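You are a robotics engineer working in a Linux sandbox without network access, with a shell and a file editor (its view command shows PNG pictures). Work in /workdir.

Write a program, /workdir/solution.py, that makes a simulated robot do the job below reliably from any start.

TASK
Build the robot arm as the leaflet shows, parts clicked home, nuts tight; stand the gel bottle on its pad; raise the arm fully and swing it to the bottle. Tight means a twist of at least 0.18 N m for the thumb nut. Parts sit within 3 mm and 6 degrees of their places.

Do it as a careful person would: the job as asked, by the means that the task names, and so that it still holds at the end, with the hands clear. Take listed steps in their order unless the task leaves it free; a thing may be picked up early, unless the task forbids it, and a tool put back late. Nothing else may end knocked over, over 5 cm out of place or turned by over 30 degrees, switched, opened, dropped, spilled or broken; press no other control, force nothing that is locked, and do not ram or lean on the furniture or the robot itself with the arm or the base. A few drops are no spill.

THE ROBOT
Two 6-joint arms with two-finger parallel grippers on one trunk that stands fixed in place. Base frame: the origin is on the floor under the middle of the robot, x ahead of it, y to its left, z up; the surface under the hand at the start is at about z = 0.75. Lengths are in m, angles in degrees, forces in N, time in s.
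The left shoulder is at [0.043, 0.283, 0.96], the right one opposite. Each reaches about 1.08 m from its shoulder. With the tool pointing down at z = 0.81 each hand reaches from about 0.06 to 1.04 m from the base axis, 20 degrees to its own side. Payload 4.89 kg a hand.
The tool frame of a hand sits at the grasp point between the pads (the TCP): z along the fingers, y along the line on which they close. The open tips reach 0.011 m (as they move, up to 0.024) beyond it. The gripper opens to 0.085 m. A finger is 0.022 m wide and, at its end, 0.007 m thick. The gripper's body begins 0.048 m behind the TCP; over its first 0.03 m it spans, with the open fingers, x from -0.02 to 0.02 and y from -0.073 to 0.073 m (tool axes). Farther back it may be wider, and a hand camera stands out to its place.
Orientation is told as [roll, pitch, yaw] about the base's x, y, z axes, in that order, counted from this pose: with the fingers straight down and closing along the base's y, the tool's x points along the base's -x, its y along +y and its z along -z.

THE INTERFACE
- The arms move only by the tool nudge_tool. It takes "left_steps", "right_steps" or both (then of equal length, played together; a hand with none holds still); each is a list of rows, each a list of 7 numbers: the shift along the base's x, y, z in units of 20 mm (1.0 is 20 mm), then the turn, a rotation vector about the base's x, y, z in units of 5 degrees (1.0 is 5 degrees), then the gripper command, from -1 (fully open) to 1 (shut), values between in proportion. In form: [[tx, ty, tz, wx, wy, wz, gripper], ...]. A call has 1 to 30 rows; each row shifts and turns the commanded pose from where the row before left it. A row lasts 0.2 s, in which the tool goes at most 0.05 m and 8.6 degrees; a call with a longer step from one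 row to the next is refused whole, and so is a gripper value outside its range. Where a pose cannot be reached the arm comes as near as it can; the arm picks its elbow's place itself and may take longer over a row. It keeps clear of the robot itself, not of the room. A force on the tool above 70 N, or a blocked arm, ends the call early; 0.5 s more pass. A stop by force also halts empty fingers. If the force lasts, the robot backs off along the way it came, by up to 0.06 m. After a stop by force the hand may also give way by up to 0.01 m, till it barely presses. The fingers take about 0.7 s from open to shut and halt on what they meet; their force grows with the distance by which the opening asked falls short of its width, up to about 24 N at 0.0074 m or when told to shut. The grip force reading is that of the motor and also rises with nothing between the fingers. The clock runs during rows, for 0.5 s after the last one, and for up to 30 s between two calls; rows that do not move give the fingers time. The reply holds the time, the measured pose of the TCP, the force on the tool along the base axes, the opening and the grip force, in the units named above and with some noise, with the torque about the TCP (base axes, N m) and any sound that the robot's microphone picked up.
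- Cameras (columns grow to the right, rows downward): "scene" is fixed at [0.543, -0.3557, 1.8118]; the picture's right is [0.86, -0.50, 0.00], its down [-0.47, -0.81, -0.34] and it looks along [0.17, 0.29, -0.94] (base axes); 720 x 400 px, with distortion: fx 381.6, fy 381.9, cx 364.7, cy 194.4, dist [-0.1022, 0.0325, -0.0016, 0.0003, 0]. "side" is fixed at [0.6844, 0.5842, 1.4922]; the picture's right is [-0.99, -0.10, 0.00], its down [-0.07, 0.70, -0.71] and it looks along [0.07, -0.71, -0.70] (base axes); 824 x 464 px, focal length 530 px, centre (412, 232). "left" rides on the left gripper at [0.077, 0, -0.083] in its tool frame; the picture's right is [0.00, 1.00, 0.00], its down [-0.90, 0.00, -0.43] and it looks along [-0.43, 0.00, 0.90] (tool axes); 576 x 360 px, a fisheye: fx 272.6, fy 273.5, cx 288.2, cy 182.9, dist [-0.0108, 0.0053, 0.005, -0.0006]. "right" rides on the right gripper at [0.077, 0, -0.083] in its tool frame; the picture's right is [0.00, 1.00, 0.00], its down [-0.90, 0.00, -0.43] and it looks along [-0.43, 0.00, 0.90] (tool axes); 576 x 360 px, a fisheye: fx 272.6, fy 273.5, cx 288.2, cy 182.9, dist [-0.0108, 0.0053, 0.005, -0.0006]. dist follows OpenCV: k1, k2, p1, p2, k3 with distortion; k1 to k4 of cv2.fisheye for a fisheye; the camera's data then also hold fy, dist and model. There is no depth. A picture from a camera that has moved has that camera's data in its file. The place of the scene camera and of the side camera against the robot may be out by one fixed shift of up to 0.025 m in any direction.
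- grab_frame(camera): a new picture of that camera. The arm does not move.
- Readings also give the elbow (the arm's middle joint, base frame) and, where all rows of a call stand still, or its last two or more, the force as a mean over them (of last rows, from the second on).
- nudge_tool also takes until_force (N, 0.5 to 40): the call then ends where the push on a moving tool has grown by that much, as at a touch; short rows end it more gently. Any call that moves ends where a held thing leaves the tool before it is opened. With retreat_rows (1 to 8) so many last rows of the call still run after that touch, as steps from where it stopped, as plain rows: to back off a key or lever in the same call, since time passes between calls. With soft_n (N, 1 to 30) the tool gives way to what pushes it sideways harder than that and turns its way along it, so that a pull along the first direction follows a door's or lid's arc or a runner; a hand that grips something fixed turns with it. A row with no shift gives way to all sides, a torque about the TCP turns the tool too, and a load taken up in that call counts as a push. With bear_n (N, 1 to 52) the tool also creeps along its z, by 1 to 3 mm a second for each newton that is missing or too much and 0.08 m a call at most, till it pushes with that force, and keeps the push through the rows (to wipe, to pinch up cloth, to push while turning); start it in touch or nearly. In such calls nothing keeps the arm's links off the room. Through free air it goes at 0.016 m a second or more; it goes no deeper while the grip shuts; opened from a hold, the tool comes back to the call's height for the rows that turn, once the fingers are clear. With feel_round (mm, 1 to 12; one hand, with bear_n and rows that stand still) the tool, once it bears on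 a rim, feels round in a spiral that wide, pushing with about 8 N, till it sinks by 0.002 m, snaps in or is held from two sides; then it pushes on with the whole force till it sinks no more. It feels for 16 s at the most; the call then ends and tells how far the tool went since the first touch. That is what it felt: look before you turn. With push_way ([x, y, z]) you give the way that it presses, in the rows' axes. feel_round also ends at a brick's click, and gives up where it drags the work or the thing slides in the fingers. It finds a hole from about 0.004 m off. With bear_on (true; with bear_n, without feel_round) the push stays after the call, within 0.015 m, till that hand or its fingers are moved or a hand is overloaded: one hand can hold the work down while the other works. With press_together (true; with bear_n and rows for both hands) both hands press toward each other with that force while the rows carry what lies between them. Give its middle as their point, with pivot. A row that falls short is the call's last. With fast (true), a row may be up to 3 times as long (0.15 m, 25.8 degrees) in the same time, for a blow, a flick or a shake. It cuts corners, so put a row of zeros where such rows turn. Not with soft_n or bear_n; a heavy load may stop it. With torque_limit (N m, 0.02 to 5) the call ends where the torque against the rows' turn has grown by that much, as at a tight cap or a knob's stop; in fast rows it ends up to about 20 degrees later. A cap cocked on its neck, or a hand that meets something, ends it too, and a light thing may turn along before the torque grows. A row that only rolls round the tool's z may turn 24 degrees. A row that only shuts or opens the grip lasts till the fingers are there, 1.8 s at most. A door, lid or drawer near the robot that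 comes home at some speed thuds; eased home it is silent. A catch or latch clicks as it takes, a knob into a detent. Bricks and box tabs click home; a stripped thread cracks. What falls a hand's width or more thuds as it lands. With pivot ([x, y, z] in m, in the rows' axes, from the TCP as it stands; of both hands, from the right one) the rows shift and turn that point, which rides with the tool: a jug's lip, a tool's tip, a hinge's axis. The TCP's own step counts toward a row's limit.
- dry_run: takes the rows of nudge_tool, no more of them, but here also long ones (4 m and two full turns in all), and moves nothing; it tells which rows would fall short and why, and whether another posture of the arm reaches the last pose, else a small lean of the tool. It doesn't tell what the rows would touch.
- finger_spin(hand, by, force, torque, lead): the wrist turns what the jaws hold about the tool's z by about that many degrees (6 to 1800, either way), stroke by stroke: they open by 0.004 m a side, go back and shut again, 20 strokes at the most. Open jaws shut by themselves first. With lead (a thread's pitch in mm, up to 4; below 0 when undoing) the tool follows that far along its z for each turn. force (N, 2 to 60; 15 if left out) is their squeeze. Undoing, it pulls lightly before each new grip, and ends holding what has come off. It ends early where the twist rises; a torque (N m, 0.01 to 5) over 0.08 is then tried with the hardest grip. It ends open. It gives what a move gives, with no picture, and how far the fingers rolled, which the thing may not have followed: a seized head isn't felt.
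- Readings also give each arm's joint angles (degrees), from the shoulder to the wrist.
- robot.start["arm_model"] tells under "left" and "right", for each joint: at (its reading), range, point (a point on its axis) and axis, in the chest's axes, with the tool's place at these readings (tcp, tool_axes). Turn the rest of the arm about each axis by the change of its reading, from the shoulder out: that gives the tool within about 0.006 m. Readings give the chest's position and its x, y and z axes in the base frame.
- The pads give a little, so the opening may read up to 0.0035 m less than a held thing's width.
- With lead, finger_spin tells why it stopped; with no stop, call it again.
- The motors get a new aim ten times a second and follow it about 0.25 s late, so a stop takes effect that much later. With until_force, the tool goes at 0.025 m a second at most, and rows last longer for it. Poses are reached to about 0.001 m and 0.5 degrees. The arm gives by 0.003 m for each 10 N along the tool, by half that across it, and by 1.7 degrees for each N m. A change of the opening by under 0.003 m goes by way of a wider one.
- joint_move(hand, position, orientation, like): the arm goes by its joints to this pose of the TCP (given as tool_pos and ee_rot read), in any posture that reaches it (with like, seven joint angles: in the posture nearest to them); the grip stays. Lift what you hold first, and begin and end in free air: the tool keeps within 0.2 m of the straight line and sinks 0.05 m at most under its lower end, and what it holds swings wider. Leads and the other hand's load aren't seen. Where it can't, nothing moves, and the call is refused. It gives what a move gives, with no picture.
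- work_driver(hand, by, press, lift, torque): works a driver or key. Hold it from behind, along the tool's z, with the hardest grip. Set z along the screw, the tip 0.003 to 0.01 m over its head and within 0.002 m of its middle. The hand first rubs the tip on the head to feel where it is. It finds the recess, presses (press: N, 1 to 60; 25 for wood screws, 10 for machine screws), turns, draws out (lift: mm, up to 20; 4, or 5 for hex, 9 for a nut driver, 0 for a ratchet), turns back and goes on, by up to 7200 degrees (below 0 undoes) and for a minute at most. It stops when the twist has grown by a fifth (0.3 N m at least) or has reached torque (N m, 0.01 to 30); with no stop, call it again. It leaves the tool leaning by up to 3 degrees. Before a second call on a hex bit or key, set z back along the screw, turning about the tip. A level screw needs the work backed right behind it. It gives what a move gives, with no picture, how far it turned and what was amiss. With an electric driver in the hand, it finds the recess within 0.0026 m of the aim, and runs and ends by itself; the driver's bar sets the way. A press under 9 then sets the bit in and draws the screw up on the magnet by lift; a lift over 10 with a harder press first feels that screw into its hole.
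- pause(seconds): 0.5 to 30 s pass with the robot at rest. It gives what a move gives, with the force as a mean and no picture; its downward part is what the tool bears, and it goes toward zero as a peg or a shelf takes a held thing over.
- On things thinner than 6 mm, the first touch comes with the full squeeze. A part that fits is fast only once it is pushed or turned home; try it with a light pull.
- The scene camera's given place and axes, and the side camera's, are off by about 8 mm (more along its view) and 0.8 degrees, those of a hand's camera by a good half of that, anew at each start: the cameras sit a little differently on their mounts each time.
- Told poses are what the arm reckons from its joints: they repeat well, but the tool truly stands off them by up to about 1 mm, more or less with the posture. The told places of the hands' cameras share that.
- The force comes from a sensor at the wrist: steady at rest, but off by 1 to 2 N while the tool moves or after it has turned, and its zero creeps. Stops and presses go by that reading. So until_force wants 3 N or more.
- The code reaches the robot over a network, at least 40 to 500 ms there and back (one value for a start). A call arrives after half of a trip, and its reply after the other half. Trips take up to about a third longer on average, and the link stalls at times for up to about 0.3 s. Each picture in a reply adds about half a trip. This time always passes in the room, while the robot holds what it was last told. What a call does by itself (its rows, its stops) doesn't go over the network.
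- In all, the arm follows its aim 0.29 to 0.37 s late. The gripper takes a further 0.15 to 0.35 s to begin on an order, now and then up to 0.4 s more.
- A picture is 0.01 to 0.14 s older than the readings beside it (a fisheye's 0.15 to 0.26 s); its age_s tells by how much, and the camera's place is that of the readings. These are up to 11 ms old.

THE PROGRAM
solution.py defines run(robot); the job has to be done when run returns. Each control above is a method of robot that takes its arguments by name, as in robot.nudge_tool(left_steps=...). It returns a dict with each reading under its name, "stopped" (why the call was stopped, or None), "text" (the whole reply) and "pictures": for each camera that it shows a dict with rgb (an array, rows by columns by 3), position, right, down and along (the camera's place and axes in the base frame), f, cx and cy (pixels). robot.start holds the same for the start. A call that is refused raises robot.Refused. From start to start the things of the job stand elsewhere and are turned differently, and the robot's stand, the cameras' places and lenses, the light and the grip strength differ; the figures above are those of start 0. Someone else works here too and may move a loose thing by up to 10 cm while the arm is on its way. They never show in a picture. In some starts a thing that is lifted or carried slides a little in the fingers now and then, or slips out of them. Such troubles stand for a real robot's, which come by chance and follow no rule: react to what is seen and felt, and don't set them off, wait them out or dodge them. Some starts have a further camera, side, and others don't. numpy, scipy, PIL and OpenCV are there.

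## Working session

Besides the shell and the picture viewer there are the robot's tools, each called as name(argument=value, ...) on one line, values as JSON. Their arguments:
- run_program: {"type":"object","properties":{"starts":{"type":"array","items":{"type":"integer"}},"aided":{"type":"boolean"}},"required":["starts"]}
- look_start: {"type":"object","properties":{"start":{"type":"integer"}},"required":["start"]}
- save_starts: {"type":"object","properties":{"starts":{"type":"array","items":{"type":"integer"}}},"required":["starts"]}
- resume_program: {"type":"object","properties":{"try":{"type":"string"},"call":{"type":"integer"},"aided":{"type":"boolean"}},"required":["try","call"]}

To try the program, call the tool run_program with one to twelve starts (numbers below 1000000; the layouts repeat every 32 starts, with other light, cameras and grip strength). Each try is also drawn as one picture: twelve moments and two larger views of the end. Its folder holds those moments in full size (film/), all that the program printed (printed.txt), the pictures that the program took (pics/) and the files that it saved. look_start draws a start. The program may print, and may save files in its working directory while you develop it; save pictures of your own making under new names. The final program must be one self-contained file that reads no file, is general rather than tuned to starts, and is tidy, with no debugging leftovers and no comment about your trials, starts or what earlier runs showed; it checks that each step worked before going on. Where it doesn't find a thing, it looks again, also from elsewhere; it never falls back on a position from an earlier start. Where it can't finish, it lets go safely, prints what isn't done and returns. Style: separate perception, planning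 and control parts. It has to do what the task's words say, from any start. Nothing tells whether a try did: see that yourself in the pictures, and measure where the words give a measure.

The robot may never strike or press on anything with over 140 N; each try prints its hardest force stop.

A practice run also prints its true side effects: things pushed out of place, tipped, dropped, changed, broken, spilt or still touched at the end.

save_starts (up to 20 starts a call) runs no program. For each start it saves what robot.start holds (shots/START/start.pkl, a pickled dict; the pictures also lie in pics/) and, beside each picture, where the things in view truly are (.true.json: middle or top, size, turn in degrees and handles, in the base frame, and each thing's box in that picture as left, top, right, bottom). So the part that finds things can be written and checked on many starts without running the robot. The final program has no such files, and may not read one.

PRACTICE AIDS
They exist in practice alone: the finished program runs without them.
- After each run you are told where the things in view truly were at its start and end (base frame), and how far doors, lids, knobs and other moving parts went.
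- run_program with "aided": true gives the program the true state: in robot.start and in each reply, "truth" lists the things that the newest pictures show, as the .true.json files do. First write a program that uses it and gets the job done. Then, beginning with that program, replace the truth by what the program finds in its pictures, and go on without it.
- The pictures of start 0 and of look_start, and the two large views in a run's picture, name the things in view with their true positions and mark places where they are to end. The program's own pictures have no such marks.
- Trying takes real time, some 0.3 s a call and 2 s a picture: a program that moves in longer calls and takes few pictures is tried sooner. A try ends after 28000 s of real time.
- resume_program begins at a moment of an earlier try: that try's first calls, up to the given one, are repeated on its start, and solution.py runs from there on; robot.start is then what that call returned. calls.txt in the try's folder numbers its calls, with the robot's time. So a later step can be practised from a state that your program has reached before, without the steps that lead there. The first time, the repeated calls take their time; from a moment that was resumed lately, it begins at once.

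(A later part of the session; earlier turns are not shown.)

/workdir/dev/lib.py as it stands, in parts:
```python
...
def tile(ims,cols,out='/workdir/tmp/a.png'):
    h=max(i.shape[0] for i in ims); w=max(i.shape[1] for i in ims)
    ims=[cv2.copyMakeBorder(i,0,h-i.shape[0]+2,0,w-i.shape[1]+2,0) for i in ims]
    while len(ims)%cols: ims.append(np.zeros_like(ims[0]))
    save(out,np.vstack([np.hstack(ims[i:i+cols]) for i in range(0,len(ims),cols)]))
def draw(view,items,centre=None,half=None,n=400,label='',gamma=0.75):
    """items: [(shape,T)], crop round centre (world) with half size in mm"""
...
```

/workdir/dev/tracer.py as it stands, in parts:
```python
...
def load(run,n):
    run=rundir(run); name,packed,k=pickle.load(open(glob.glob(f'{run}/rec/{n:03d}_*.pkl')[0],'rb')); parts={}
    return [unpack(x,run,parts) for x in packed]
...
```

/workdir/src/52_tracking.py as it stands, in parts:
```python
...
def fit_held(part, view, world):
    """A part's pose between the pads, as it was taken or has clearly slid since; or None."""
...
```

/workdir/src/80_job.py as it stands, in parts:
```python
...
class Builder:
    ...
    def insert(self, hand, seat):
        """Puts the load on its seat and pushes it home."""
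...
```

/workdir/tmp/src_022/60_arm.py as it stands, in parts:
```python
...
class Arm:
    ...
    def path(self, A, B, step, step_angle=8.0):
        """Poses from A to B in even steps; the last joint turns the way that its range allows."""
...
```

```bash
cd /workdir; cat src/80_job.py; cat tmp/wrapper.py; cat dev/tracer.py
```

```text
# --------------------------------------------------------------------------------------
# Control: the job
# --------------------------------------------------------------------------------------

TIGHT = 0.25


class Builder:
    """Does the leaflet's steps and checks each one."""

    def __init__(self, robot):
        self.rig = Rig(robot)
        self.setbacks = (Setback, robot.Refused, ValueError)
        self.shunned = []
        self.posed = False

    @property
    def world(self):
        return self.rig.world

    def remaining(self):
        """The steps that are still to be done: names, actions and how often each may be tried."""
        steps = [] if self.world else [("find the kit", self.rig.survey, 4)]
        for kind in dict.fromkeys(LEAFLET):
            if not self.world or self.world.vacancies(kind):
                steps.append((f"fit {'a' if len(kind.seats) > 1 else 'the'} {kind.name}",
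                              functools.partial(self.fit, kind), 6 + 8 * len(kind.seats)))
        return steps + [("raise and swing the arm", self.finish, 10)] * (not self.posed)

    def work(self):
        """Goes on till the job is done or a step has used up its tries."""
        tried = collections.Counter()
        while self.remaining():
            name, action, tries = self.remaining()[0]
            tried[name] += 1
            if tried[name] > tries:
                break
            try:
                self.rig.catch_up()
                action()
            except self.setbacks as setback:
                print("Setback:", setback)
                self.free_hands()
        for hand in self.rig.hands:
            with contextlib.suppress(*self.setbacks):
                self.rig.park(hand)

    def finish(self):
        self.posed = self.pose_arm(RAISED, SWUNG)

    def fit(self, kind):
        """Carries a part of this kind once: home, or to where it can be taken better."""
        world = self.world
        if kind is FOREARM and not self.pose_arm(0, 0):
            return
        part = self.inspect(kind)
        threaded = [s for s in world.vacancies(kind) if kind is NUT
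                    and np.linalg.norm((world.place(s) - part.pose)[:3, 3]) < 7.5]
        plan = plan_transfer(part, threaded or world.vacancies(kind), world, self.rig.arms,
                             self.shunned)
        if plan is None:
            raise Setback(f"there is no way to take the {kind.name}")
        hand = self.rig.engage(plan.arm)
        self.pick(hand, part, plan)
        if not threaded:
            hand.move(plan.arm.drawn_in(lifted(hand.pose, 25), 0), step=10, rest=0)
        if plan.seat is None:
            self.set_down(hand, plan.goal)
        else:
            if not threaded:
                self.insert(hand, plan.seat)
            if kind is NUT:
                self.tighten(hand)
            self.let_go(hand, part, world.place(plan.seat))
            self.confirm(hand, part, plan.seat)
        self.shunned.clear()

    def inspect(self, kind):
        """The loose part of this kind that is easiest to fit, after a close look at it."""
        world, rig = self.world, self.rig
        if sum(p.kind is kind for p in world.parts) < len(kind.seats):
            rig.seek(kind)
        options = [(p, plan_transfer(p, world.vacancies(kind), world, rig.arms, self.shunned))
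                   for p in world.parts if p.kind is kind and not p.seated]
        if not options:
            raise Setback(f"no loose {kind.name} is to be seen")
        part, plan = min(options, key=lambda option: option[1].cost if option[1] else np.inf)
        hand = rig.engage(plan.arm) if plan else rig.nearer_hand(part.middle)
        views = rig.look_at(hand, kind.shape, part.pose, [part])
        if not examine(part, views, world):
            rig.lose(part)
        rig.check_parts(views)
        return part

    def pick(self, hand, part, plan):
        world, name = self.world, part.kind.name
        tool = plan.start @ plan.grasp
        self.shunned.append(tool)
        hand.opening = 85.0
        self.rig.travel(hand, hover_over(hand.arm, tool, hand_hull(85), Terrain(world)))
        move = correction(part, hand.look(), world)
        if move is None:
            raise Setback(f"the {name} has moved")
        tool, part.pose = move @ tool, move @ part.pose
        hand.grip(widest_opening(tool, plan.width, Terrain(world, [part]), 20))
        self.close_in(hand, tool, f"the {name}", plan.width, part.kind.bulge)
        hand.load, hand.held, hand.origin = part, inv(plan.grasp), move @ plan.start

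    def close_in(self, hand, tool, name, width, bulge=3.0):
        """Lowers the open fingers to the grasp and shuts them on something of that width."""
        out = way_out(tool)
        hand.feel(shift(out * min(30, (hand.pose - tool)[:3, 3] @ out)) @ tool, tool, force=5)
        if np.linalg.norm((hand.pose - tool)[:3, 3]) > 2.5:
            raise Setback(f"the fingers met something on their way to {name}")
        hand.grip(0)
        if not -3.6 < hand.gap - width < bulge:
            raise Setback(f"the fingers shut to {hand.gap:.0f} mm on {name}")

    def withdraw(self, hand):
        hand.move(hover_over(hand.arm, hand.pose, hand_hull(85), Terrain(self.world)), step=8)

    def bring_over(self, hand, goal):
        """Carries the load to just above the goal and sees how it sits in the fingers."""
        part = hand.load
        terrain = Terrain(self.world, [part])
        points = apply(goal, part.kind.shape.patches[:, :3])
        height = np.clip(8 - terrain.clearance(terrain.wide, points), 12, 34)
        self.rig.travel(hand, hand.arm.drawn_in(lifted(goal, height) @ inv(hand.held), 0))
        view = hand.look()
        seen = fit_held(part, view, self.world)
        if seen is None:
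            raise Setback(f"the {part.kind.name} doesn't sit in the fingers as it should")
        part.pose, hand.held = seen, inv(hand.pose) @ seen
        return view

    def set_down(self, hand, goal):
        self.bring_over(hand, goal)
        hand.feel(lifted(goal, 8) @ inv(hand.held), lifted(goal, -3) @ inv(hand.held), force=3.5)
        hand.load.flat = True
        self.let_go(hand, hand.load, goal)

    def insert(self, hand, seat):
        """Puts the load on its seat and pushes it home."""
        world, kind = self.world, hand.load.kind
        for _ in range(3):
            view = self.bring_over(hand, world.place(seat))
            self.rig.follow_base([view])
            tool = sight_seat(kind, seat, view, world) @ inv(hand.held)
            above = lifted(tool, hand.pose[2, 3] - tool[2, 3])
            hand.move(above, step=3)
            if self.push_home(hand, kind, tool):
                return
            hand.move(lifted(hand.pose, above[2, 3] - hand.pose[2, 3]), step=5)
        raise Setback(f"the {kind.name} doesn't go home")

    def push_home(self, hand, kind, tool):
        def height():
            return hand.pose[2, 3] - tool[2, 3]

        hand.sounds = ""
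        hand.feel(lifted(tool, -2), force=4)
        if kind is BOTTLE:
            return height() < 3
        entered = 9 if kind is NUT else 6
        for force in (8, 11, 14) + ((14,) if kind is WEIGHT else (20, 26)):
            if "snap" in hand.sounds:
                break
            if force == 11 and height() > entered:
                hand.press(force, -Z, feel_round=4)
            elif force == 8 or height() < entered:
                hand.press(force, -Z)
            if not kind.clicks and height() < (entered if kind is NUT else 2):
                return True
        return "snap" in hand.sounds

    def tighten(self, hand):
        for _ in range(6):
            if hand.spin(1800, TIGHT):
                return
        raise Setback("the nut doesn't get tight")

    def let_go(self, hand, part, place):
        """Opens a little and draws the fingers off the part, which is then taken to be at place."""
        hand.load, part.pose = None, place
        terrain = Terrain(self.world, [part])
        if hand.opening == 0:
            hand.grip(widest_opening(hand.pose, hand.gap, terrain, 13))
        self.withdraw(hand)

    def confirm(self, hand, part, seat):
        part.seat = seat
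        hand.grip(85.0)
        view = hand.look()
        track_base(self.world, [view])
        if misfit(part, [view], self.world) > 2.5:
            views = self.rig.look_at(hand, part.kind.shape, part.pose, [part])
            track_base(self.world, views)
            if misfit(part, views, self.world) > 3.5:
                part.seat = None
                raise Setback(f"the {part.kind.name} doesn't sit in its place")

    def pose_arm(self, raised, swung):
        """True if the kit's arm is seen to stand at these angles; otherwise moves it there."""
        world, rig = self.world, self.rig
        hand = rig.engage(plan_arm_move(rig.arms, world, raised, swung)[0])
        lever = world.base @ arm_pose(world.raised, world.swung)
        views = rig.look_at(hand, LEVER, lever, world.parts, 220)
        rig.follow_base(views, read_joints)
        rig.check_parts(views)
        if abs(world.raised - raised) < 0.9 and abs(world.swung - swung) < 1.5:
            return True
        arm, grasp = plan_arm_move(rig.arms, world, raised, swung)
        hand = rig.engage(arm)

        def sweep(start, end):
            return [world.base @ arm_pose(*angles) @ grasp for angles in np.linspace(start, end, 14)]

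        lift = sweep((world.raised, world.swung), (raised, world.swung))
        hand.opening = 48.0
        rig.travel(hand, hover_over(arm, lift[0], hand.hull(), Terrain(world)))
        self.close_in(hand, lift[0], "the kit's arm", 30)
        hand.sounds = ""
        hand.move(*lift, step=3)
        if raised:
            for tool in sweep((raised + 1, world.swung), (raised + 4.5, world.swung))[::4]:
                latched = "click" in hand.sounds
                hand.move(tool, step=2)
                if latched or hand.force[2] < -22:
                    break
        hand.move(*sweep((raised, world.swung), (raised, swung)), step=3)
        hand.grip(48.0)
        world.move(world.base, raised, swung)
        self.withdraw(hand)
        return False

    def free_hands(self):
        for hand in self.rig.hands:
            for _ in range(3):
                with contextlib.suppress(*self.setbacks):
                    self.free(hand)
                    break

    def free(self, hand):
        """Puts back what the hand holds, and lifts it off the work."""
        if hand.dropped:
            self.rig.lose(hand.dropped)
            hand.dropped, self.shunned = None, []
        if hand.load:
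            tool = hand.origin @ inv(hand.held)
            with contextlib.suppress(*self.setbacks):
                self.rig.travel(hand, hand.arm.drawn_in(lifted(tool, 20), 0))
                hand.feel(lifted(tool, 8), force=3.5)
            if hand.dropped:
                raise Setback("nothing is left to put back")
            hand.feel(lifted(hand.pose, tool[2, 3] - 3 - hand.pose[2, 3]), force=3.5)
            self.let_go(hand, hand.load, hand.load.pose)
        elif self.world and hand.pose[2, 3] < 950:
            if hand.opening == 0:
                hand.grip(min(hand.gap + 8, 85))
            self.withdraw(hand)


def run(robot):
    builder = Builder(robot)
    builder.work()
    undone = [name for name, _, _ in builder.remaining()]
    print("Not done: " + "; ".join(undone) if undone else "The arm is built, raised and swung.")
import os; os.environ['OMP_NUM_THREADS']='1'
import sys; sys.path.insert(0,'/workdir/dev')
import tracer
def run(robot): tracer.main(robot,faults={35:dict(drops=['CELL','WEIGHT','FOREARM','BLOCK','JAW','BOTTLE'],seed=1),38:dict(drops=['COVER','SHOULDER','NUT','WRIST'],base_at=['BLOCK'],seed=2)})
"""dev wrapper: runs src with logging to log.txt and pickles of perception calls"""
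import sys; sys.path.insert(0,'/workdir/dev')
import lib, copy, traceback, os
from lib import *
LOG=None; T0=time.time(); STATE=dict(calls=0,truth={},n=0,pic=0)
def log(*a):
    print(f'{STATE["calls"]:3d}',*a,file=LOG,flush=True)
def r(v,k=1): return '['+' '.join(f'{x+0:g}' for x in np.round(np.asarray(v,float),k))+']'
def pack(x):
    if isinstance(x,View): return ('view',dict(pic=x.pic,mount=x.camera.mount,cast=x.camera.cast,tool=x.tool,gap=x.gap,num=x.num))
    if isinstance(x,Part): return ('part',dict(kind=LEAFLET.index(x.kind),pose=x.pose.copy(),flat=x.flat,seat=x.seat,id=id(x)))
    if isinstance(x,Kind): return ('kind',LEAFLET.index(x))
    if isinstance(x,World): return ('world',dict(base=x.base,board=x.board,raised=x.raised,swung=x.swung,parts=[pack(p) for p in x.parts],clutter=None if x.clutter is None else (x.clutter-750).astype(np.uint8)))
    if isinstance(x,list): return ('list',[pack(v) for v in x])
    if isinstance(x,Arm): return ('arm',dict(x.__dict__))
    return ('raw',x)
def record(name,describe):
    f=getattr(lib,name)
    def g(*a,**k):
        STATE['n']+=1; n=STATE['n']; packed=[pack(x) for x in a]
        pickle.dump((name,packed,k),open(f'rec/{n:03d}_{name}.pkl','wb'))
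        before=[copy.copy(x) if isinstance(x,(Part,World)) else x for x in a]
        t=time.process_time(); out=f(*a,**k)
        log(f'#{n} {name}',describe(out,a,before),f'{time.process_time()-t:.0f}s' if time.process_time()-t>2 else '')
        return out
    setattr(lib,name,g)
def d_part(p): return f'{p.kind.name} {r(p.middle,0)} yaw {heading(p.pose):.0f} tilt {angle(p.pose[:3,2],Z):.0f}'+(' flat' if p.flat else '')
def d_plan(t,a,b):
    if t is None: return 'NONE'
    A,B=t.start@t.grasp,t.goal@t.grasp
    return f'{t.arm.side} w{t.width:.0f} lean {angle(A[:3,2],-Z):.0f}/{angle(B[:3,2],-Z):.0f} cost {t.cost:.1f} slack {t.arm.slack(A):.0f}/{t.arm.slack(B):.0f}'+(' seat '+r(t.seat[:3,3],0) if t.seat is not None else ' STOP '+r(t.goal[:3,3],0))
def d_base(o,a,b):
    return f'{o} {r(untwist(inv(b[0].base)@a[0].base)[[0,1,2,5]])} joints {a[0].raised:.1f} {a[0].swung:.1f}'
class Proxy:
    def __init__(self,robot): self.r=robot; self.start=robot.start; self.Refused=robot.Refused
    def __getattr__(self,name):
        def f(**k):
            try: o=getattr(self.r,name)(**k)
            except self.r.Refused as e: log('REFUSED',name,e); raise
            STATE['calls']+=1
            extra=[l for l in o['text'].split('\n') if 'out of reach' in l or 'heard' in l or 'rolled' in l]
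            if (o['stopped'] and 'force on the tool changed' not in o['stopped']) or extra: log('   !',(o['stopped'] or '')[:90],' | '.join(extra)[:170])
            if 'clock' in o: STATE['reply']=o
            return o
        return f
def install():
    vi=View.__init__
    def init(self,picture,camera,gap):
        vi(self,picture,camera,gap); STATE['pic']+=1; self.num=STATE['calls']; self.gap=gap
        self.pic={k:v for k,v in picture.items() if k!='rgb'}; self.pic['rgb']=f'rec/p{self.num}.png'; save(self.pic['rgb'],self.rgb)
    View.__init__=init
    record('examine',lambda o,a,b:f'{o} {d_part(a[0])} moved {np.linalg.norm(a[0].middle-b[0].middle):.1f} merit {a[0].merit:.2f}')
    record('correction',lambda o,a,b:'NONE' if o is None else r(np.r_[apply(o,a[0].middle)-a[0].middle,rotvec(o)])+f' merit {STATE.get("merit",0):.2f}')
    record('fit_held',lambda o,a,b:'NONE' if o is None else r(np.r_[(apply(o,a[0].kind.shape.middle)-a[0].middle)@a[1].tool[:3,:3],rotvec(o@inv(a[0].pose))@a[1].tool[:3,:3]])+f' merit {STATE.get("merit",0):.2f}')
    record('vanished',lambda o,a,b:str([p.kind.name for p in o]))
    mo=lib.merit_of
    def merit_of(*a):
        STATE['merit']=mo(*a); return STATE['merit']
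    lib.merit_of=merit_of
    record('track_base',d_base); record('read_joints',d_base)
    Rig.follow_base.__defaults__=(lib.track_base,)
    record('sight_seat',lambda o,a,b:r(untwist(inv(a[3].place(a[1]))@o)))
    record('misfit',lambda o,a,b:f'{o:.1f}')
    record('plan_transfer',d_plan)
    record('find_parts',lambda o,a,b:f'missing {[k.name for k in o]} '+'; '.join(f'{d_part(p)} {p.merit:.2f}' for p in a[2].parts[-(len(a[0])-len(o)):] if len(a[0])>len(o) and len(a[0])<13))
    cal=lib.calibrate
    def calibrate(c,v,b):
        o=cal(c,v,b); log('calibrate',r(untwist(c.mount),2),r(untwist(o.pose)),f'{o.support:.2f}'); return o
    lib.calibrate=calibrate
    def method(cls,name,before=None,after=None):
        f=getattr(cls,name)
        def g(self,*a,**k):
            if before: before(self,*a,**k)
            o=f(self,*a,**k)
            if after: after(o,self,*a,**k)
            return o
        setattr(cls,name,g)
    def rel(h,T): return r(np.r_[(h.pose-T)[:3,3],rotvec(h.pose@inv(T))])
    def feel(o,h,*g,**k): log('   feel',o,rel(h,g[-1]),'F',r(h.force))
    def press(o,h,f,w,**k): log('   press',f,k or '',rel(h,STATE['tool']),'F',r(h.force))
    method(Hand,'feel',after=feel); method(Hand,'press',after=press)
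    method(Hand,'spin',after=lambda o,h,*a,**k:log('   spin',o,r((h.pose-STATE['tool'])[:3,3]),'F',r(h.force),f'roll {h.arm.roll(h.pose):.0f}'))
    method(Hand,'grip',after=lambda o,h,g:g==0 and log(f'   grip {h.gap:.1f}'))
    method(Builder,'push_home',before=lambda b,h,k,T:(STATE.update(tool=T),log('   above',rel(h,T))))
    method(Builder,'fit',before=lambda b,k:(log(f'=== {k.name} t={time.time()-T0:.0f} clock={STATE["reply"]["clock"]:.0f}'),snapshot(b)))
    method(Builder,'pose_arm',before=lambda b,*a:(log('=== pose_arm',a),snapshot(b)))
    def pr(*a):
        log('SAY',*a); print(STATE['calls'],*a)
        if isinstance(a[-1],Exception) and not isinstance(a[-1],Setback): log(traceback.format_exc())
    lib.print=pr
def snapshot(b):
    pickle.dump(dict(world=pack(b.world),cams=[(h.camera.mount,h.camera.cast) for h in b.rig.hands],openings=[h.opening for h in b.rig.hands]),open(f'rec/state{STATE["calls"]}.pkl','wb'))
def unpack(x,run,parts):
    t,v=x
    if t=='view':
        pic=dict(v['pic']); pic['rgb']=cv2.imread(f'{run}/{pic["rgb"]}')[...,::-1].copy()
        w=View(pic,Camera(v['mount'],v['cast']),v['gap']); w.num=v['num']; return w
    if t=='part': return parts.setdefault(v['id'],Part(LEAFLET[v['kind']],v['pose'],v['flat'],0,v['seat']))
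    if t=='kind': return LEAFLET[v]
    if t=='world':
        w=World(v['base'],v['board']); w.raised,w.swung=v['raised'],v['swung']; w.parts=[unpack(p,run,parts) for p in v['parts']]
        w.clutter=None if v['clutter'] is None else v['clutter'].astype(np.float32)+750; return w
    if t=='list': return [unpack(p,run,parts) for p in v]
    if t=='arm': a=Arm.__new__(Arm); a.__dict__.update(v); return a
    return v
def rundir(run): return glob.glob(f'/workdir/runs/{run}*')[0]
def load(run,n):
    run=rundir(run); name,packed,k=pickle.load(open(glob.glob(f'{run}/rec/{n:03d}_*.pkl')[0],'rb')); parts={}
    return [unpack(x,run,parts) for x in packed]
def inject(drops=(),base_at=None,seed=0):
    '''deliberate faults: drop these kinds once in transit; shift the belief of the base before this kind goes in'''
    rng=np.random.default_rng(seed); todo=[getattr(lib,k) for k in drops]; bo=Builder.bring_over; fo=Hand.follow; flag={}; base=[getattr(lib,k) for k in base_at or ()]
    def bring_over(b,hand,goal):
        k=hand.load.kind
        if k in todo: todo.remove(k); flag['drop']=1
        return bo(b,hand,goal)
    def follow(h,poses,rest=0,**o):
        if flag.pop('drop',0):
            k=min(len(poses)-1,8) if rng.random()<0.5 else int(rng.integers(1,len(poses))); fo(h,poses[:k]); log('INJECT drop at',r(h.load.middle,0))
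            h.opening=min(85,h.gap+25); fo(h,[],4); h.opening=0; fo(h,[],8)
            log('INJECT failed to drop'); poses=poses[k:]
        return fo(h,poses,rest,**o)
    fit=Builder.fit
    def fit2(b,k):
        if k in base:
            base.remove(k); w=b.world; log('INJECT base'); w.move(shift(*rng.uniform(-45,45,2),0)@w.base@turn(Z,rng.uniform(-20,20)),w.raised,w.swung)
        return fit(b,k)
    Builder.bring_over,Hand.follow,Builder.fit=bring_over,follow,fit2
def main(robot,resume=None,faults={}):
    global LOG
    os.makedirs('rec',exist_ok=True); LOG=open('log.txt','w'); install(); STATE['reply']=robot.start
    log('cwd',os.getcwd(),robot.start['right_tool_pos'] if 'right_tool_pos' in robot.start else '')
    for n,k in faults.items():
        if os.getcwd().endswith(f'start{n}') or n=='all': inject(**k)
    if resume:
        run,call=resume; st=pickle.load(open(f'{rundir(run)}/rec/state{call}.pkl','rb')); STATE['calls']=call
        init=Builder.__init__
        def later(b,robot):
            init(b,robot); b.rig.world=unpack(st['world'],None,{})
            for h,c,o in zip(b.rig.hands,st['cams'],st['openings']): h.camera.mount,h.camera.cast=c; h.opening=o
        Builder.__init__=later
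    try: lib.run(Proxy(robot))
    except Exception: log(traceback.format_exc()); raise
    log(f'END t={time.time()-T0:.0f} cpu={time.process_time():.0f} mem={__import__("resource").getrusage(0).ru_maxrss//1024}')
```

```bash
cd /workdir; grep -n -B6 -A3 "left the tool" runs/02[123]*/log.txt | cut -c1-200 | head -70; sed -n '/=== gel bottle/,$p' runs/024_start34/log.txt | cut -c1-220 | head -50; sed -n 300,315p runs/024_start34/calls.txt | cut -c1-200
```

```text
runs/022_start0/log.txt-28-115 #12 plan_transfer right w18 lean 0/0 cost 1.5 slack 16/126 seat [-43 -65 16] 
runs/022_start0/log.txt-29-119 #13 examine True cell [854 18 769] yaw 81 tilt 0 flat moved 0.8 merit 0.82 
runs/022_start0/log.txt-30-119 #14 plan_transfer right w18 lean 0/0 cost 1.5 slack 15/126 seat [-43 -65 16] 
runs/022_start0/log.txt-31-121 #15 correction [-0.8 -0.5 0.1 0 0 0.4] 
runs/022_start0/log.txt-32-123    feel False [0.2 0 0.5 -0.1 0 0] F [0.7 -0.2 -0.4]
runs/022_start0/log.txt-33-124    grip 18.1
runs/022_start0/log.txt:34:126    ! stopped in row 8 (right hand): the held thing left the tool; the commanded pose is now the 
runs/022_start0/log.txt-35-126 SAY Setback: the cell slipped out of the fingers
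runs/022_start0/log.txt-36-128 === cell t=354 clock=259
runs/022_start0/log.txt-37-136 #16 track_base True [0.1 1.4 -0.3 0.3] joints -0.2 -0.4 
--
runs/022_start10/log.txt-6- 32 #3 plan_transfer right w18 lean 15/15 cost 2.4 slack 46/20 seat [-117 -65 16] 
runs/022_start10/log.txt-7- 36 #4 examine True cell [750 184 769] yaw 92 tilt 0 flat moved 1.5 merit 0.88 
runs/022_start10/log.txt-8- 36 #5 plan_transfer right w18 lean 15/15 cost 2.5 slack 47/20 seat [-117 -65 16] 
runs/022_start10/log.txt-9- 38 #6 correction [-0.3 0.1 0 0 0 0.1] 
runs/022_start10/log.txt-10- 40    feel False [-0.6 0.3 0.1 -0.1 0.3 -0.4] F [0.2 -0.5 0.5]
runs/022_start10/log.txt-11- 41    grip 17.6
runs/022_start10/log.txt:12: 43    ! stopped in row 24 (right hand): the held thing left the tool; the commanded pose is now th 
runs/022_start10/log.txt-13- 43 SAY Setback: the cell slipped out of the fingers
runs/022_start10/log.txt-14- 45 === cell t=204 clock=109
runs/022_start10/log.txt-15- 53 #7 track_base True [-0.7 0 -0.2 -0.1] joints -0.2 -0.0 
--
runs/022_start10/log.txt-18- 53 #10 plan_transfer right w64 lean 0/0 cost 7.2 slack 33/145 STOP [752 -64 760] 
runs/022_start10/log.txt-19- 57 #11 examine True cell [717 95 769] yaw -91 tilt 0 flat moved 1.4 merit 0.86 
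runs/022_start10/log.txt-20- 57 #12 plan_transfer right w18 lean 15/15 cost 2.9 slack 41/20 seat [-117 -65 16] 
runs/022_start10/log.txt-21- 59 #13 correction [-0.1 0.1 0 0 0 0.7] 
runs/022_start10/log.txt-22- 61    feel False [-0.4 -0.5 0 0.2 0.1 -0.5] F [-0.1 0 -0.1]
runs/022_start10/log.txt-23- 62    grip 18.0
runs/022_start10/log.txt:24: 64    ! stopped in row 8 (right hand): the held thing left the tool; the commanded pose is now the 
runs/022_start10/log.txt-25- 64 SAY Setback: the cell slipped out of the fingers
runs/022_start10/log.txt-26- 66 === cell t=259 clock=162
runs/022_start10/log.txt-27- 75 #14 track_base True [1.5 -0.3 0 0.2] joints -0.1 -0.1 
297 === gel bottle t=1235 clock=1001
297 #141 plan_transfer right w25 lean 0/0 cost 0.3 slack 417/323 seat [128 -64 12] 
301 #142 examine True gel bottle [564 -428 801] yaw -139 tilt 0 flat moved 0.3 merit 0.69 
301 #143 vanished [] 
301 #144 plan_transfer right w25 lean 0/0 cost 0.3 slack 417/323 seat [128 -64 12] 
303 #145 correction [-0.7 0.8 0.1 0 0 0.2] merit 0.71 
305    feel False [0 0.1 0.6 -0.1 0.1 -0.1] F [-0.5 1.1 0.4]
306    grip 25.3
309 #146 fit_held NONE 
309 SAY Setback: the gel bottle doesn't sit in the fingers as it should
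310    !  heard: click
311    feel False [0.3 1.2 0 -0.4 -0.6 -0.5] F [-0.4 -1.9 2.3]
312    feel True [0.1 -1.1 9 -0.3 0.1 -0.3] F [-0.2 -2.1 -0.8]
314 === gel bottle t=1279 clock=1046
314 #147 plan_transfer right w25 lean 1/0 cost 0.6 slack 418/323 seat [128 -64 12] 
318 #148 examine False gel bottle [564 -427 807] yaw 41 tilt 1 flat moved 0.0 merit 0.14 
318 #149 vanished [] 
318 SAY Setback: the gel bottle isn't where it was
327 #150 track_base True [0.1 0.3 -0.1 -0.1] joints 0.1 -0.5 
327 #151 find_parts missing ['gel bottle']  
358 #152 find_parts missing ['gel bottle']  4s
358 === gel bottle t=1345 clock=1113
390 #153 find_parts missing ['gel bottle']  4s
390 SAY Setback: no loose gel bottle is to be seen
390 === gel bottle t=1393 clock=1155
422 #154 find_parts missing [] gel bottle [1074 390 942] yaw 11 tilt 82 0.63 4s
422 #155 plan_transfer NONE 
427 #156 examine False gel bottle [1074 390 942] yaw 11 tilt 82 moved 0.0 merit -0.35 
427 #157 vanished [] 
427 SAY Setback: the gel bottle isn't where it was
435 #158 track_base False [0 0 0 0] joints 0.1 -0.5 
435 #159 find_parts missing ['gel bottle']  
466 #160 find_parts missing ['gel bottle']  4s
466 === gel bottle t=1509 clock=1269
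498 #161 find_parts missing ['gel bottle']  4s
498 SAY Setback: no loose gel bottle is to be seen
498 === gel bottle t=1550 clock=1311
530 #162 find_parts missing ['gel bottle']  4s
530 SAY Setback: no loose gel bottle is to be seen
530 === gel bottle t=1590 clock=1353
562 #163 find_parts missing ['gel bottle']  5s
562 SAY Setback: no loose gel bottle is to be seen
562 === gel bottle t=1635 clock=1395
594 #164 find_parts missing ['gel bottle']  5s
594 SAY Setback: no loose gel bottle is to be seen
594 === gel bottle t=1678 clock=1438
626 #165 find_parts missing ['gel bottle']  4s
626 SAY Setback: no loose gel bottle is to be seen
626 === gel bottle t=1722 clock=1480
658 #166 find_parts missing ['gel bottle']  5s
300 1013.3 s nudge_tool
301 1013.4 s grab_frame
302 1019.9 s nudge_tool
303 1020.1 s grab_frame
304 1022.5 s nudge_tool
305 1025.1 s nudge_tool
306 1027.0 s nudge_tool
307 1028.3 s nudge_tool
308 1033.4 s nudge_tool
309 1033.5 s grab_frame
310 1039.0 s nudge_tool
311 1040.7 s nudge_tool
312 1041.9 s nudge_tool
313 1043.8 s nudge_tool
314 1045.6 s nudge_tool
315 1049.7 s nudge_tool
```

```bash
cd /workdir; cat dev/lib.py; cat tmp/held2.py; cat tmp/show.py; cat tmp/brief.py; cat tmp/vanish.py
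```

```text
import glob,json,pickle,sys,time
for _f in sorted(glob.glob('/workdir/src/*.py')):
    exec(compile(open(_f).read(),_f,'exec'),globals())
def loadpic(path):
    path=path.replace('.png','')
    d=json.load(open(path+'.json')); d['rgb']=cv2.imread(path+'.png')[...,::-1].copy(); return d
def runpics(run,cam):
    return {int(f.split('/')[-1].split('_')[0]):loadpic(f) for f in sorted(glob.glob(f'/workdir/runs/{run}_*/pics/*_{cam}.png')) if '/000_' not in f}
def save(p,rgb): cv2.imwrite(p,np.ascontiguousarray(rgb[...,::-1]))
def tile(ims,cols,out='/workdir/tmp/a.png'):
    h=max(i.shape[0] for i in ims); w=max(i.shape[1] for i in ims)
    ims=[cv2.copyMakeBorder(i,0,h-i.shape[0]+2,0,w-i.shape[1]+2,0) for i in ims]
    while len(ims)%cols: ims.append(np.zeros_like(ims[0]))
    save(out,np.vstack([np.hstack(ims[i:i+cols]) for i in range(0,len(ims),cols)]))
def draw(view,items,centre=None,half=None,n=400,label='',gamma=0.75):
    """items: [(shape,T)], crop round centre (world) with half size in mm"""
    if centre is None: c=np.array(view.rgb.shape[1::-1])/2; hp=c.copy(); s=n/(2*hp[0])
    else:
        centre=np.array(centre,float); c=view.project(centre); hp=np.ones(2)*half*view.focal[0]/np.linalg.norm(centre-view.eye); s=n/(2*hp[0])
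    o=c-hp
    im=cv2.warpAffine(view.rgb,np.array([[s,0,-o[0]*s],[0,s,-o[1]*s]]),(int(2*hp[0]*s),int(2*hp[1]*s)),flags=cv2.INTER_CUBIC)
    im=((im/255.)**gamma*255).astype(np.uint8)
    for k,(sh,T) in enumerate(items):
        ol=Outline(sh,T,view,2,[(a,b,-0.15) for j,(a,b) in enumerate(items) if j!=k])
        if not len(ol.points): continue
        g,w=ol.match(T,1.2)
        for p,q in zip((ol.pixels-o)*s,w/(ol.trust+1e-9)):
            cv2.circle(im,(int(p[0]*8),int(p[1]*8)),7,(0,255,0) if q>0.4 else (255,0,255),-1,cv2.LINE_AA,3)
    cv2.putText(im,str(label),(3,12),0,0.45,(255,255,0))
    return im
def measure(build,P,free,T,views,tfree=(5,5,5,3,3,3),cal=True,percam=0.3,slacks=(3,2,1.5,1,.8,.7,.6,.6),screens=(),show=True):
    """joint fit of shape parameters, pose, mount and small per-view offsets"""
    P=dict(P); n=len(views); k=len(free); dv=np.zeros((n,6)); T0=T.copy(); P0=dict(P)
    mount=inv(views[0].told)@views[0].pose
    for slack in slacks:
        sh=build(P); E=sh.edges; D=[]
        for f in free:
            Q=dict(P); Q[f]+=1e-4; e=build(Q).edges
            D.append((e[:,:3]-E[:,:3])/1e-4 if e.shape==E.shape else np.zeros((len(E),3)))
        N=np.zeros((k+12+6*n,)*2); g=np.zeros(len(N)); tot=[]
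        for i,v in enumerate(views):
            o=Outline(sh,T,v,2*slack+1,screens)
            if not len(o.points): continue
            gap,w=o.match(T,slack); w=w/slack**2; tot.append((gap,w))
            Jp=np.array([o.offset(T,o.points+0.01*d[o.index])/0.01 for d in D]).reshape(k,len(gap)).T
            Jc=-o.rates(T,v.pose); J=np.hstack([Jp,o.rates(T,T),Jc,Jc]); idx=np.r_[0:k+12,k+12+6*i:k+18+6*i]
            N[np.ix_(idx,idx)]+=J.T@(J*w[:,None]); g[idx]+=J.T@(w*gap)
        sd=np.r_[[2]*k,tfree,([5]*3+[1]*3) if cal else [1e-4]*6,np.tile([percam]*3+[percam/4]*3,n)]
        cur=np.r_[[P[f]-P0[f] for f in free],untwist(inv(T0)@T),np.zeros(6),dv.ravel()]
        N+=np.diag(1/sd**2); d=np.linalg.solve(N,g-cur/sd**2)
        for f,x in zip(free,d): P[f]+=x
        T=T@twist(d[k:k+6]); mount=mount@twist(d[k+6:k+12]); dv+=d[k+12:].reshape(n,6)
        for v,x in zip(views,dv): v.pose=v.told@mount@twist(x)
    gap=np.concatenate([t[0] for t in tot]); w=np.concatenate([t[1] for t in tot])
    if show:
        s=np.sqrt(np.diag(np.linalg.inv(N)))
        print('rms',round(float(np.sqrt((w*gap**2).sum()/w.sum())),2),'pose',np.round(untwist(T),2),'mount',np.round(untwist(mount),2),'dv',np.round(dv.std(0),2))
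        print(', '.join(f'{f}={P[f]:.2f}'+('?' if s[j]>0.3 else '') for j,f in enumerate(free)))
    return P,T
np.set_printoptions(suppress=True,linewidth=200,precision=3)
import sys; sys.path.insert(0,'/workdir/dev')
from tracer import *
rng=np.random.default_rng(0); rows=[]
for f in sorted(glob.glob('runs/02[2-9]*/rec/*_fit_held.pkl'))[int(sys.argv[1])::2]:
    name=f.split('/')[1]; n=int(f.split('/')[-1][:3]); p,v,w=load(name,n); t=time.time()
    T=fit_held(p,v,w); D=lib.DEBUG; c=p.kind.shape.corners
    far=lambda A,B:min(np.abs(apply(A@S,c)-apply(B,c)).max() for S in p.kind.symmetries)
    row=dict(name=name,n=n,kind=p.kind.name,t=time.time()-t,su=D['u'].support,au=D['au'][0],wanted=D['u'].wanted,gain=D['ws']-D['wu'],far=far(D['s'].pose,D['u'].pose),none=T is None,tests=[])
    true=D['u'].pose
    for size in(4,10,25):
        st=np.r_[rng.uniform(-.5,.5)*size,0,size*rng.uniform(.6,1),0,rng.uniform(-1.6,1.6)*size,0]
        p.pose=v.tool@shift(0,0,18)@inv(twist(st))@shift(0,0,-18)@inv(v.tool)@true
        T=fit_held(p,v,w); row['tests'].append(dict(off=far(p.pose,true),gain=D['ws']-D['wu'],wanted=D['u'].wanted,serr=far(D['s'].pose,true),uerr=far(D['u'].pose,true),su=D['u'].support,au=D['au'][0],ss=D['s'].support,as_=D['as_'][0]))
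    rows.append(row)
pickle.dump(rows,open(f'tmp/held{sys.argv[1]}.pkl','wb'))
import sys; sys.path.insert(0,'/workdir/dev')
from tracer import *
ims=[]; run=None
for a in sys.argv[1:]:
    if ':' in a: run,a=a.split(':')
    n=int(a); name=glob.glob(f'{rundir(run)}/rec/{n:03d}_*')[0].split('/')[-1][4:-4]
    args=load(run,n)
    if name in('track_base','read_joints'):
        w,views=args[:2]; getattr(lib,name)(*args)
        ims+=[draw(v,w.things(),None,None,720,f'#{n}') for v in views]; continue
    part,views=args[:2]
    if not isinstance(views,list): views=[views]
    T=part.pose
    if name=='fit_held': T=fit_held(*args); T=part.pose if T is None else T
    if name=='examine': T=Search(part.kind,[Evidence(v) for v in views],args[2],[part]).fit(T,part.flat,6).pose if not examine(*args) else part.pose
    ims+=[draw(v,[(part.kind.shape,T)],apply(T,part.kind.shape.middle),part.kind.shape.radius*1.2+6,360,f'{run}#{n} {name}') for v in views]
tile(ims,4 if ims[0].shape[1]<400 else 2)
import sys,glob,re
# compact digest of logs: one line per fit attempt
for d in sorted(sum((glob.glob(f'/workdir/runs/{a}*') for a in sys.argv[1:]),[])):
    print('##',d.split('/')[-1]); line=''; plan=''
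    for l in open(d+'/log.txt'):
        m=re.match(r'\s*(\d+) +(.*)',l)
        if not m: print(l.rstrip()[:160]); continue
        c,t=m.groups(); w=t.split(); nums=lambda s:[float(x) for x in re.search(r'\[(.*?)\]',s).group(1).split()]
        if t.startswith('==='):
            if line: print(line)
            line=f'{c} '+re.sub(r' t=.*','',t[4:]).split()[-1][:5]; plan=''
        elif 'plan_transfer' in t:
            if plan=='go':
                q=re.search(r'(l|r)\w+ (w\d+) lean (\S+) cost (\S+)',t); line+=' NOPLAN' if not q else f' {q[1]}{q[2]} {q[3]} c{float(q[4]):.0f}'+(' STOP' if 'STOP' in t else '')
        elif 'examine' in t:
            q=re.search(r'tilt (\d+)( flat)? moved (\S+) merit (\S+)',t); line+=f' {w[0]} t{q[1]}{"f" if q[2] else ""} m{q[4][1:]}'+(f' moved{q[3]}' if float(q[3])>2 else ''); plan='go'
        elif 'correction' in t:
            if 'NONE' in t or max(map(abs,nums(t)))>1.5 or float(w[w.index('merit')+1])<0.45: line+=f' {w[0]}corr '+' '.join(w[2:])
        elif 'fit_held' in t:
            if 'NONE' in t or max(map(abs,nums(t)))>1.6 or float(w[w.index('merit')+1])<0.45: line+=f' {w[0]}held '+' '.join(w[2:])
        elif 'track_base' in t:
            if 'False' in t or max(map(abs,nums(t)))>1.5: line+=f' {w[0]}base '+' '.join(w[2:])
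        elif 'read_joints' in t: line+=f' {w[0]}joints {w[2]} {w[-2]} {w[-1]}'
        elif 'vanished' in t: line+='' if '[]' in t else f' {w[0]}GONE '+t[t.index('['):]
        elif 'INJECT' in t: line+=' <<'+t[7:]+'>>'
        elif 'misfit' in t: line+=f' mis{w[2]}'
        elif w[0]=='press': line+=f' p{w[1]}{"FR" if "feel" in t else ""}:{nums(t)[2]:.0f}'
        elif w[0]=='feel' and w[1]=='True': line+=f' touch{nums(t)[2]:.0f}'
        elif w[0]=='spin': line+=' spin'+w[1][0]
        elif w[0]=='!':
            for k,v in(('snap','SNAP'),('thud','THUD'),('click','CLICK'),('out of reach','REACH'),('crack','CRACK'),('blocked','BLOCKED'),('70','F70')):
                if k in t and (k!='70' or 'above' in t): line+=' '+v
        elif w[0] in('SAY','REFUSED','END','Traceback'): line+=f' <{c} {t[4:] if w[0]=="SAY" else t}'[:90]+'>'
        elif 'find_parts' in t: line+=f' {w[0]}find '+t[t.index('missing')+8:][:80]
    print(line)
import sys; sys.path.insert(0,'/workdir/dev')
from tracer import *
vals={}
for d in sorted(sum((glob.glob(f'/workdir/runs/{a}*') for a in sys.argv[1:]),[])):
    run=d.split('/')[-1]
    for f in sorted(glob.glob(d+'/rec/*_examine.pkl')+glob.glob(d+'/rec/*_read_joints.pkl')):
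        n=int(f.split('/')[-1][:3]); a=load(run,n)
        world,views=(a[2],a[1]) if 'examine' in f else a[:2]
        if 'joints' in f: read_joints(world,views)
        ev=[Evidence(v) for v in views]
        for part in (p for p in world.parts if not p.seated or p.kind is BOTTLE):
            points = apply(part.pose, part.kind.shape.patches[::3, :3]) + Z
            plain = [e for e in ev if np.linalg.norm(e.view.eye - part.middle) < 400 and e.view.sees(points, world.screens([part])).mean() > 0.9]
            if plain:
                g=Matcher(part.kind.shape, plain).agreement(part.pose)[0]; vals.setdefault(part.kind.name,[]).append(g)
                if g<-0.8: print(run,n,d_part(part),f'{g:.2f}',len(plain))
for k,v in vals.items(): print(k,len(v),r(np.percentile(v,[1,5,50]),2))
```

```bash
cd /workdir; export OMP_NUM_THREADS=1; (timeout 560 python tmp/held2.py 0 > tmp/h0.txt 2>&1 &) ; timeout 560 python tmp/held2.py 1 > tmp/h1.txt 2>&1; sleep 15; cat tmp/h0.txt tmp/h1.txt; ls -la tmp/held*.pkl
```

```text
-rw-r--r-- 1 agent agent 108876 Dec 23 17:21 tmp/held0.pkl
-rw-r--r-- 1 agent agent 108880 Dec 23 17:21 tmp/held1.pkl
```

```bash
cd /workdir; cat > tmp/held3.py <<'E'
import pickle,numpy as np
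rows=pickle.load(open('tmp/held0.pkl','rb'))+pickle.load(open('tmp/held1.pkl','rb'))
np.set_printoptions(precision=2,suppress=True,linewidth=200)
print(len(rows),'time',np.mean([r['t'] for r in rows]))
for k in sorted({r['kind'] for r in rows}):
    R=[r for r in rows if r['kind']==k]
    g=np.array([(r['gain']-4)/r['wanted'] for r in R if r['far']>2] or [0])
    print(f'{k:15s}',len(R),'wanted',np.percentile([r['wanted'] for r in R],[0,50]),'merit',np.percentile([r['su']+.2*min(r['au'],1.2) for r in R],[0,10,50]),'gain',np.sort(g)[::-1][:4])
    for i,s in enumerate((4,10,25)):
        T=[r['tests'][i] for r in R]
        out=[]
        for thr in (0.3,0.15):
            e=np.array([t['serr'] if t['gain']>thr*t['wanted']+4 else t['uerr'] for t in T])
            out.append(f'thr{thr}: ok {np.mean(e<2.5):.2f} mid {np.mean((e>=2.5)&(e<6)):.2f} det {np.mean([t["gain"]>thr*t["wanted"]+4 for t in T]):.2f}')
        print('      ',s,f'off {np.mean([t["off"] for t in T]):.1f} serr<2.5 {np.mean([t["serr"]<2.5 for t in T]):.2f}',*out)
for r in rows:
    if r['far']>2 and (r['gain']-4)/r['wanted']>0.1 or r['none']: print(r['name'],r['n'],r['kind'],*(f'{k} {r[k]:.2f}' for k in('su','au','wanted','gain','far')))
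E
python tmp/held3.py
```

```text
296 time 0.3231400501083683
battery cover   22 wanted [ 81.17 368.42] merit [0.24 0.61 0.75] gain [0.37 0.26 0.04 0.01]
       4 off 7.2 serr<2.5 0.82 thr0.3: ok 0.55 mid 0.23 det 0.41 thr0.15: ok 0.73 mid 0.09 det 0.64
       10 off 20.0 serr<2.5 0.82 thr0.3: ok 0.77 mid 0.00 det 0.86 thr0.15: ok 0.82 mid 0.05 det 1.00
       25 off 45.6 serr<2.5 0.82 thr0.3: ok 0.82 mid 0.05 det 1.00 thr0.15: ok 0.82 mid 0.05 det 1.00
cell            38 wanted [ 96.33 128.34] merit [0.73 0.83 0.91] gain [0.12 0.05 0.04 0.03]
       4 off 4.7 serr<2.5 0.76 thr0.3: ok 0.32 mid 0.63 det 0.37 thr0.15: ok 0.50 mid 0.47 det 0.68
       10 off 13.0 serr<2.5 0.76 thr0.3: ok 0.74 mid 0.21 det 0.97 thr0.15: ok 0.76 mid 0.21 det 1.00
       25 off 29.4 serr<2.5 0.82 thr0.3: ok 0.82 mid 0.16 det 1.00 thr0.15: ok 0.82 mid 0.16 det 1.00
counterweight   25 wanted [53.   75.17] merit [0.59 0.8  0.9 ] gain [0.61 0.45 0.32 0.26]
       4 off 4.1 serr<2.5 0.60 thr0.3: ok 0.24 mid 0.64 det 0.40 thr0.15: ok 0.52 mid 0.36 det 0.80
       10 off 10.1 serr<2.5 0.60 thr0.3: ok 0.60 mid 0.28 det 1.00 thr0.15: ok 0.60 mid 0.28 det 1.00
       25 off 24.8 serr<2.5 0.64 thr0.3: ok 0.64 mid 0.24 det 1.00 thr0.15: ok 0.64 mid 0.24 det 1.00
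forearm         56 wanted [167.86 269.96] merit [0.43 0.6  0.71] gain [0.25 0.15 0.15 0.07]
       4 off 7.4 serr<2.5 0.73 thr0.3: ok 0.18 mid 0.36 det 0.05 thr0.15: ok 0.57 mid 0.20 det 0.54
       10 off 18.6 serr<2.5 0.79 thr0.3: ok 0.68 mid 0.11 det 0.80 thr0.15: ok 0.79 mid 0.14 det 1.00
       25 off 42.2 serr<2.5 0.70 thr0.3: ok 0.70 mid 0.11 det 0.93 thr0.15: ok 0.70 mid 0.16 det 1.00
gel bottle      21 wanted [73.3  98.32] merit [-0.1   0.47  0.61] gain [0.36 0.3  0.27 0.24]
       4 off 3.8 serr<2.5 0.00 thr0.3: ok 0.00 mid 0.86 det 0.10 thr0.15: ok 0.00 mid 0.43 det 0.67
       10 off 13.3 serr<2.5 0.05 thr0.3: ok 0.00 mid 0.05 det 0.52 thr0.15: ok 0.05 mid 0.05 det 0.90
       25 off 38.1 serr<2.5 0.14 thr0.3: ok 0.14 mid 0.05 det 0.90 thr0.15: ok 0.14 mid 0.05 det 1.00
gripper block   16 wanted [135.81 149.73] merit [0.71 0.74 0.79] gain [0]
       4 off 4.7 serr<2.5 1.00 thr0.3: ok 0.38 mid 0.62 det 0.25 thr0.15: ok 0.69 mid 0.31 det 0.56
       10 off 12.0 serr<2.5 1.00 thr0.3: ok 0.94 mid 0.00 det 0.94 thr0.15: ok 1.00 mid 0.00 det 1.00
       25 off 28.1 serr<2.5 1.00 thr0.3: ok 1.00 mid 0.00 det 1.00 thr0.15: ok 1.00 mid 0.00 det 1.00
jaw             34 wanted [ 84.48 108.03] merit [0.68 0.71 0.8 ] gain [0.06 0.05 0.04 0.03]
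       4 off 4.4 serr<2.5 0.50 thr0.3: ok 0.21 mid 0.68 det 0.15 thr0.15: ok 0.35 mid 0.59 det 0.44
       10 off 12.2 serr<2.5 0.53 thr0.3: ok 0.41 mid 0.32 det 0.76 thr0.15: ok 0.50 mid 0.41 det 0.94
       25 off 33.9 serr<2.5 0.47 thr0.3: ok 0.44 mid 0.44 det 0.91 thr0.15: ok 0.47 mid 0.50 det 1.00
shoulder motor  22 wanted [ 95.2  153.04] merit [0.48 0.73 0.78] gain [ 0.08  0.05 -0.01 -0.24]
       4 off 3.9 serr<2.5 0.91 thr0.3: ok 0.23 mid 0.77 det 0.09 thr0.15: ok 0.77 mid 0.23 det 0.68
       10 off 11.6 serr<2.5 0.86 thr0.3: ok 0.77 mid 0.05 det 0.82 thr0.15: ok 0.86 mid 0.05 det 0.91
       25 off 28.8 serr<2.5 0.86 thr0.3: ok 0.86 mid 0.05 det 1.00 thr0.15: ok 0.86 mid 0.05 det 1.00
thumb nut       43 wanted [51.37 61.93] merit [0.27 0.43 0.69] gain [0.12 0.1  0.08 0.05]
       4 off 4.0 serr<2.5 0.84 thr0.3: ok 0.23 mid 0.77 det 0.19 thr0.15: ok 0.30 mid 0.70 det 0.28
       10 off 9.9 serr<2.5 0.81 thr0.3: ok 0.70 mid 0.07 det 0.79 thr0.15: ok 0.79 mid 0.12 det 0.93
       25 off 22.6 serr<2.5 0.88 thr0.3: ok 0.84 mid 0.05 det 0.91 thr0.15: ok 0.88 mid 0.07 det 1.00
wrist motor     19 wanted [ 91.21 105.76] merit [0.47 0.64 0.7 ] gain [0.08 0.07 0.04 0.04]
       4 off 4.1 serr<2.5 0.68 thr0.3: ok 0.05 mid 0.95 det 0.05 thr0.15: ok 0.26 mid 0.63 det 0.42
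       10 off 10.5 serr<2.5 0.79 thr0.3: ok 0.58 mid 0.05 det 0.74 thr0.15: ok 0.74 mid 0.05 det 0.89
       25 off 25.9 serr<2.5 0.74 thr0.3: ok 0.63 mid 0.16 det 0.89 thr0.15: ok 0.74 mid 0.16 det 1.00
022_start0 138 gel bottle su 0.21 au 1.91 wanted 98.24 gain 27.54 far 15.87
022_start0 144 gel bottle su 0.34 au 1.51 wanted 79.42 gain 12.29 far 20.86
022_start10 50 battery cover su 0.35 au 1.37 wanted 227.88 gain 62.50 far 30.72
022_start10 82 counterweight su 0.58 au 1.75 wanted 53.00 gain 27.92 far 17.53
022_start31 135 gel bottle su 0.26 au 2.10 wanted 98.32 gain 23.54 far 30.30
022_start31 161 gel bottle su 0.26 au 1.76 wanted 98.34 gain 33.30 far 29.42
022_start8 68 forearm su 0.21 au 2.13 wanted 272.93 gain 71.22 far 5.34
022_start8 198 forearm su 0.24 au 1.91 wanted 222.73 gain 37.73 far 12.12
023_start14 24 cell su 0.49 au 2.08 wanted 134.79 gain 20.01 far 2.65
023_start19 156 gel bottle su 0.37 au 1.78 wanted 102.52 gain 20.84 far 40.52
024_start33 38 counterweight su 0.50 au 2.49 wanted 75.39 gain 27.79 far 3.55
022_start0 40 counterweight su 0.35 au 1.32 wanted 54.00 gain 36.93 far 17.97
022_start10 87 counterweight su 0.55 au 2.47 wanted 70.71 gain 22.36 far 10.95
022_start31 150 gel bottle su 0.28 au 1.58 wanted 97.79 gain 29.95 far 29.34
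022_start8 71 forearm su 0.19 au 1.87 wanted 261.29 gain 44.32 far 5.06
023_start14 34 battery cover su 0.24 au -0.01 wanted 228.40 gain 88.72 far 15.61
023_start19 105 thumb nut su 0.37 au 0.22 wanted 59.54 gain 11.35 far 3.06
024_start34 146 gel bottle su 0.24 au -1.70 wanted 97.27 gain 39.46 far 50.63
```

```bash
cd /workdir; export OMP_NUM_THREADS=1; cat > tmp/held4.py <<'E'
import sys; sys.path.insert(0,'/workdir/dev')
from tracer import *
ims=[]
for name,n in [('022_start0',40),('022_start10',82),('023_start14',34),('022_start31',161),('022_start8',68),('022_start10',50)]:
    p,v,w=load(name,n); fit_held(p,v,w); D=lib.DEBUG
    for k in 'us': ims.append(draw(v,[(p.kind.shape,D[k].pose)],p.middle,p.kind.shape.radius*1.2+16,300,f'{name}#{n} {k}'))
    print(name,n,D['au'],D['as_'],D['u'].weight,D['s'].weight,D['u'].wanted,D['s'].wanted)
tile(ims,4)
E
python tmp/held4.py
```

```text
022_start0 40 (np.float64(1.3216271851432466), np.float32(0.9987751)) (np.float64(1.0239094957699022), np.float32(0.99843633)) 6.989234292834919 46.62468556383056 54.0 69.18163049813236
022_start10 82 (np.float64(1.7498602018938831), np.float32(0.94349813)) (np.float64(1.935723273896047), np.float32(0.98710877)) 20.302364879355167 41.230693005324625 53.0 87.54104948641209
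023_start14 34 (np.float64(-0.006963814701186259), np.float32(0.6168475)) (np.float64(-0.01020477315569618), np.float32(0.6468423)) -0.536446936352128 88.2287002120282 228.40432333543606 224.37835989522875
022_start31 161 (np.float64(1.7567424153631244), np.float32(0.3160083)) (np.float64(2.031932234185747), np.float32(0.5710603)) 2.4098026450591092 15.486812447652987 98.34472540670765 89.40562589177654
022_start8 68 (np.float64(2.125747961856522), np.float32(0.38268355)) (np.float64(2.1775372343578776), np.float32(0.4017185)) -10.391581383232833 61.04065395719415 272.93039560615284 264.79098253910286
022_start10 50 (np.float64(1.3652376584601413), np.float32(0.896659)) (np.float64(1.9511311278507444), np.float32(0.9588014)) 24.157123423469983 75.08042037813915 227.87993410665945 223.33492209771651
```

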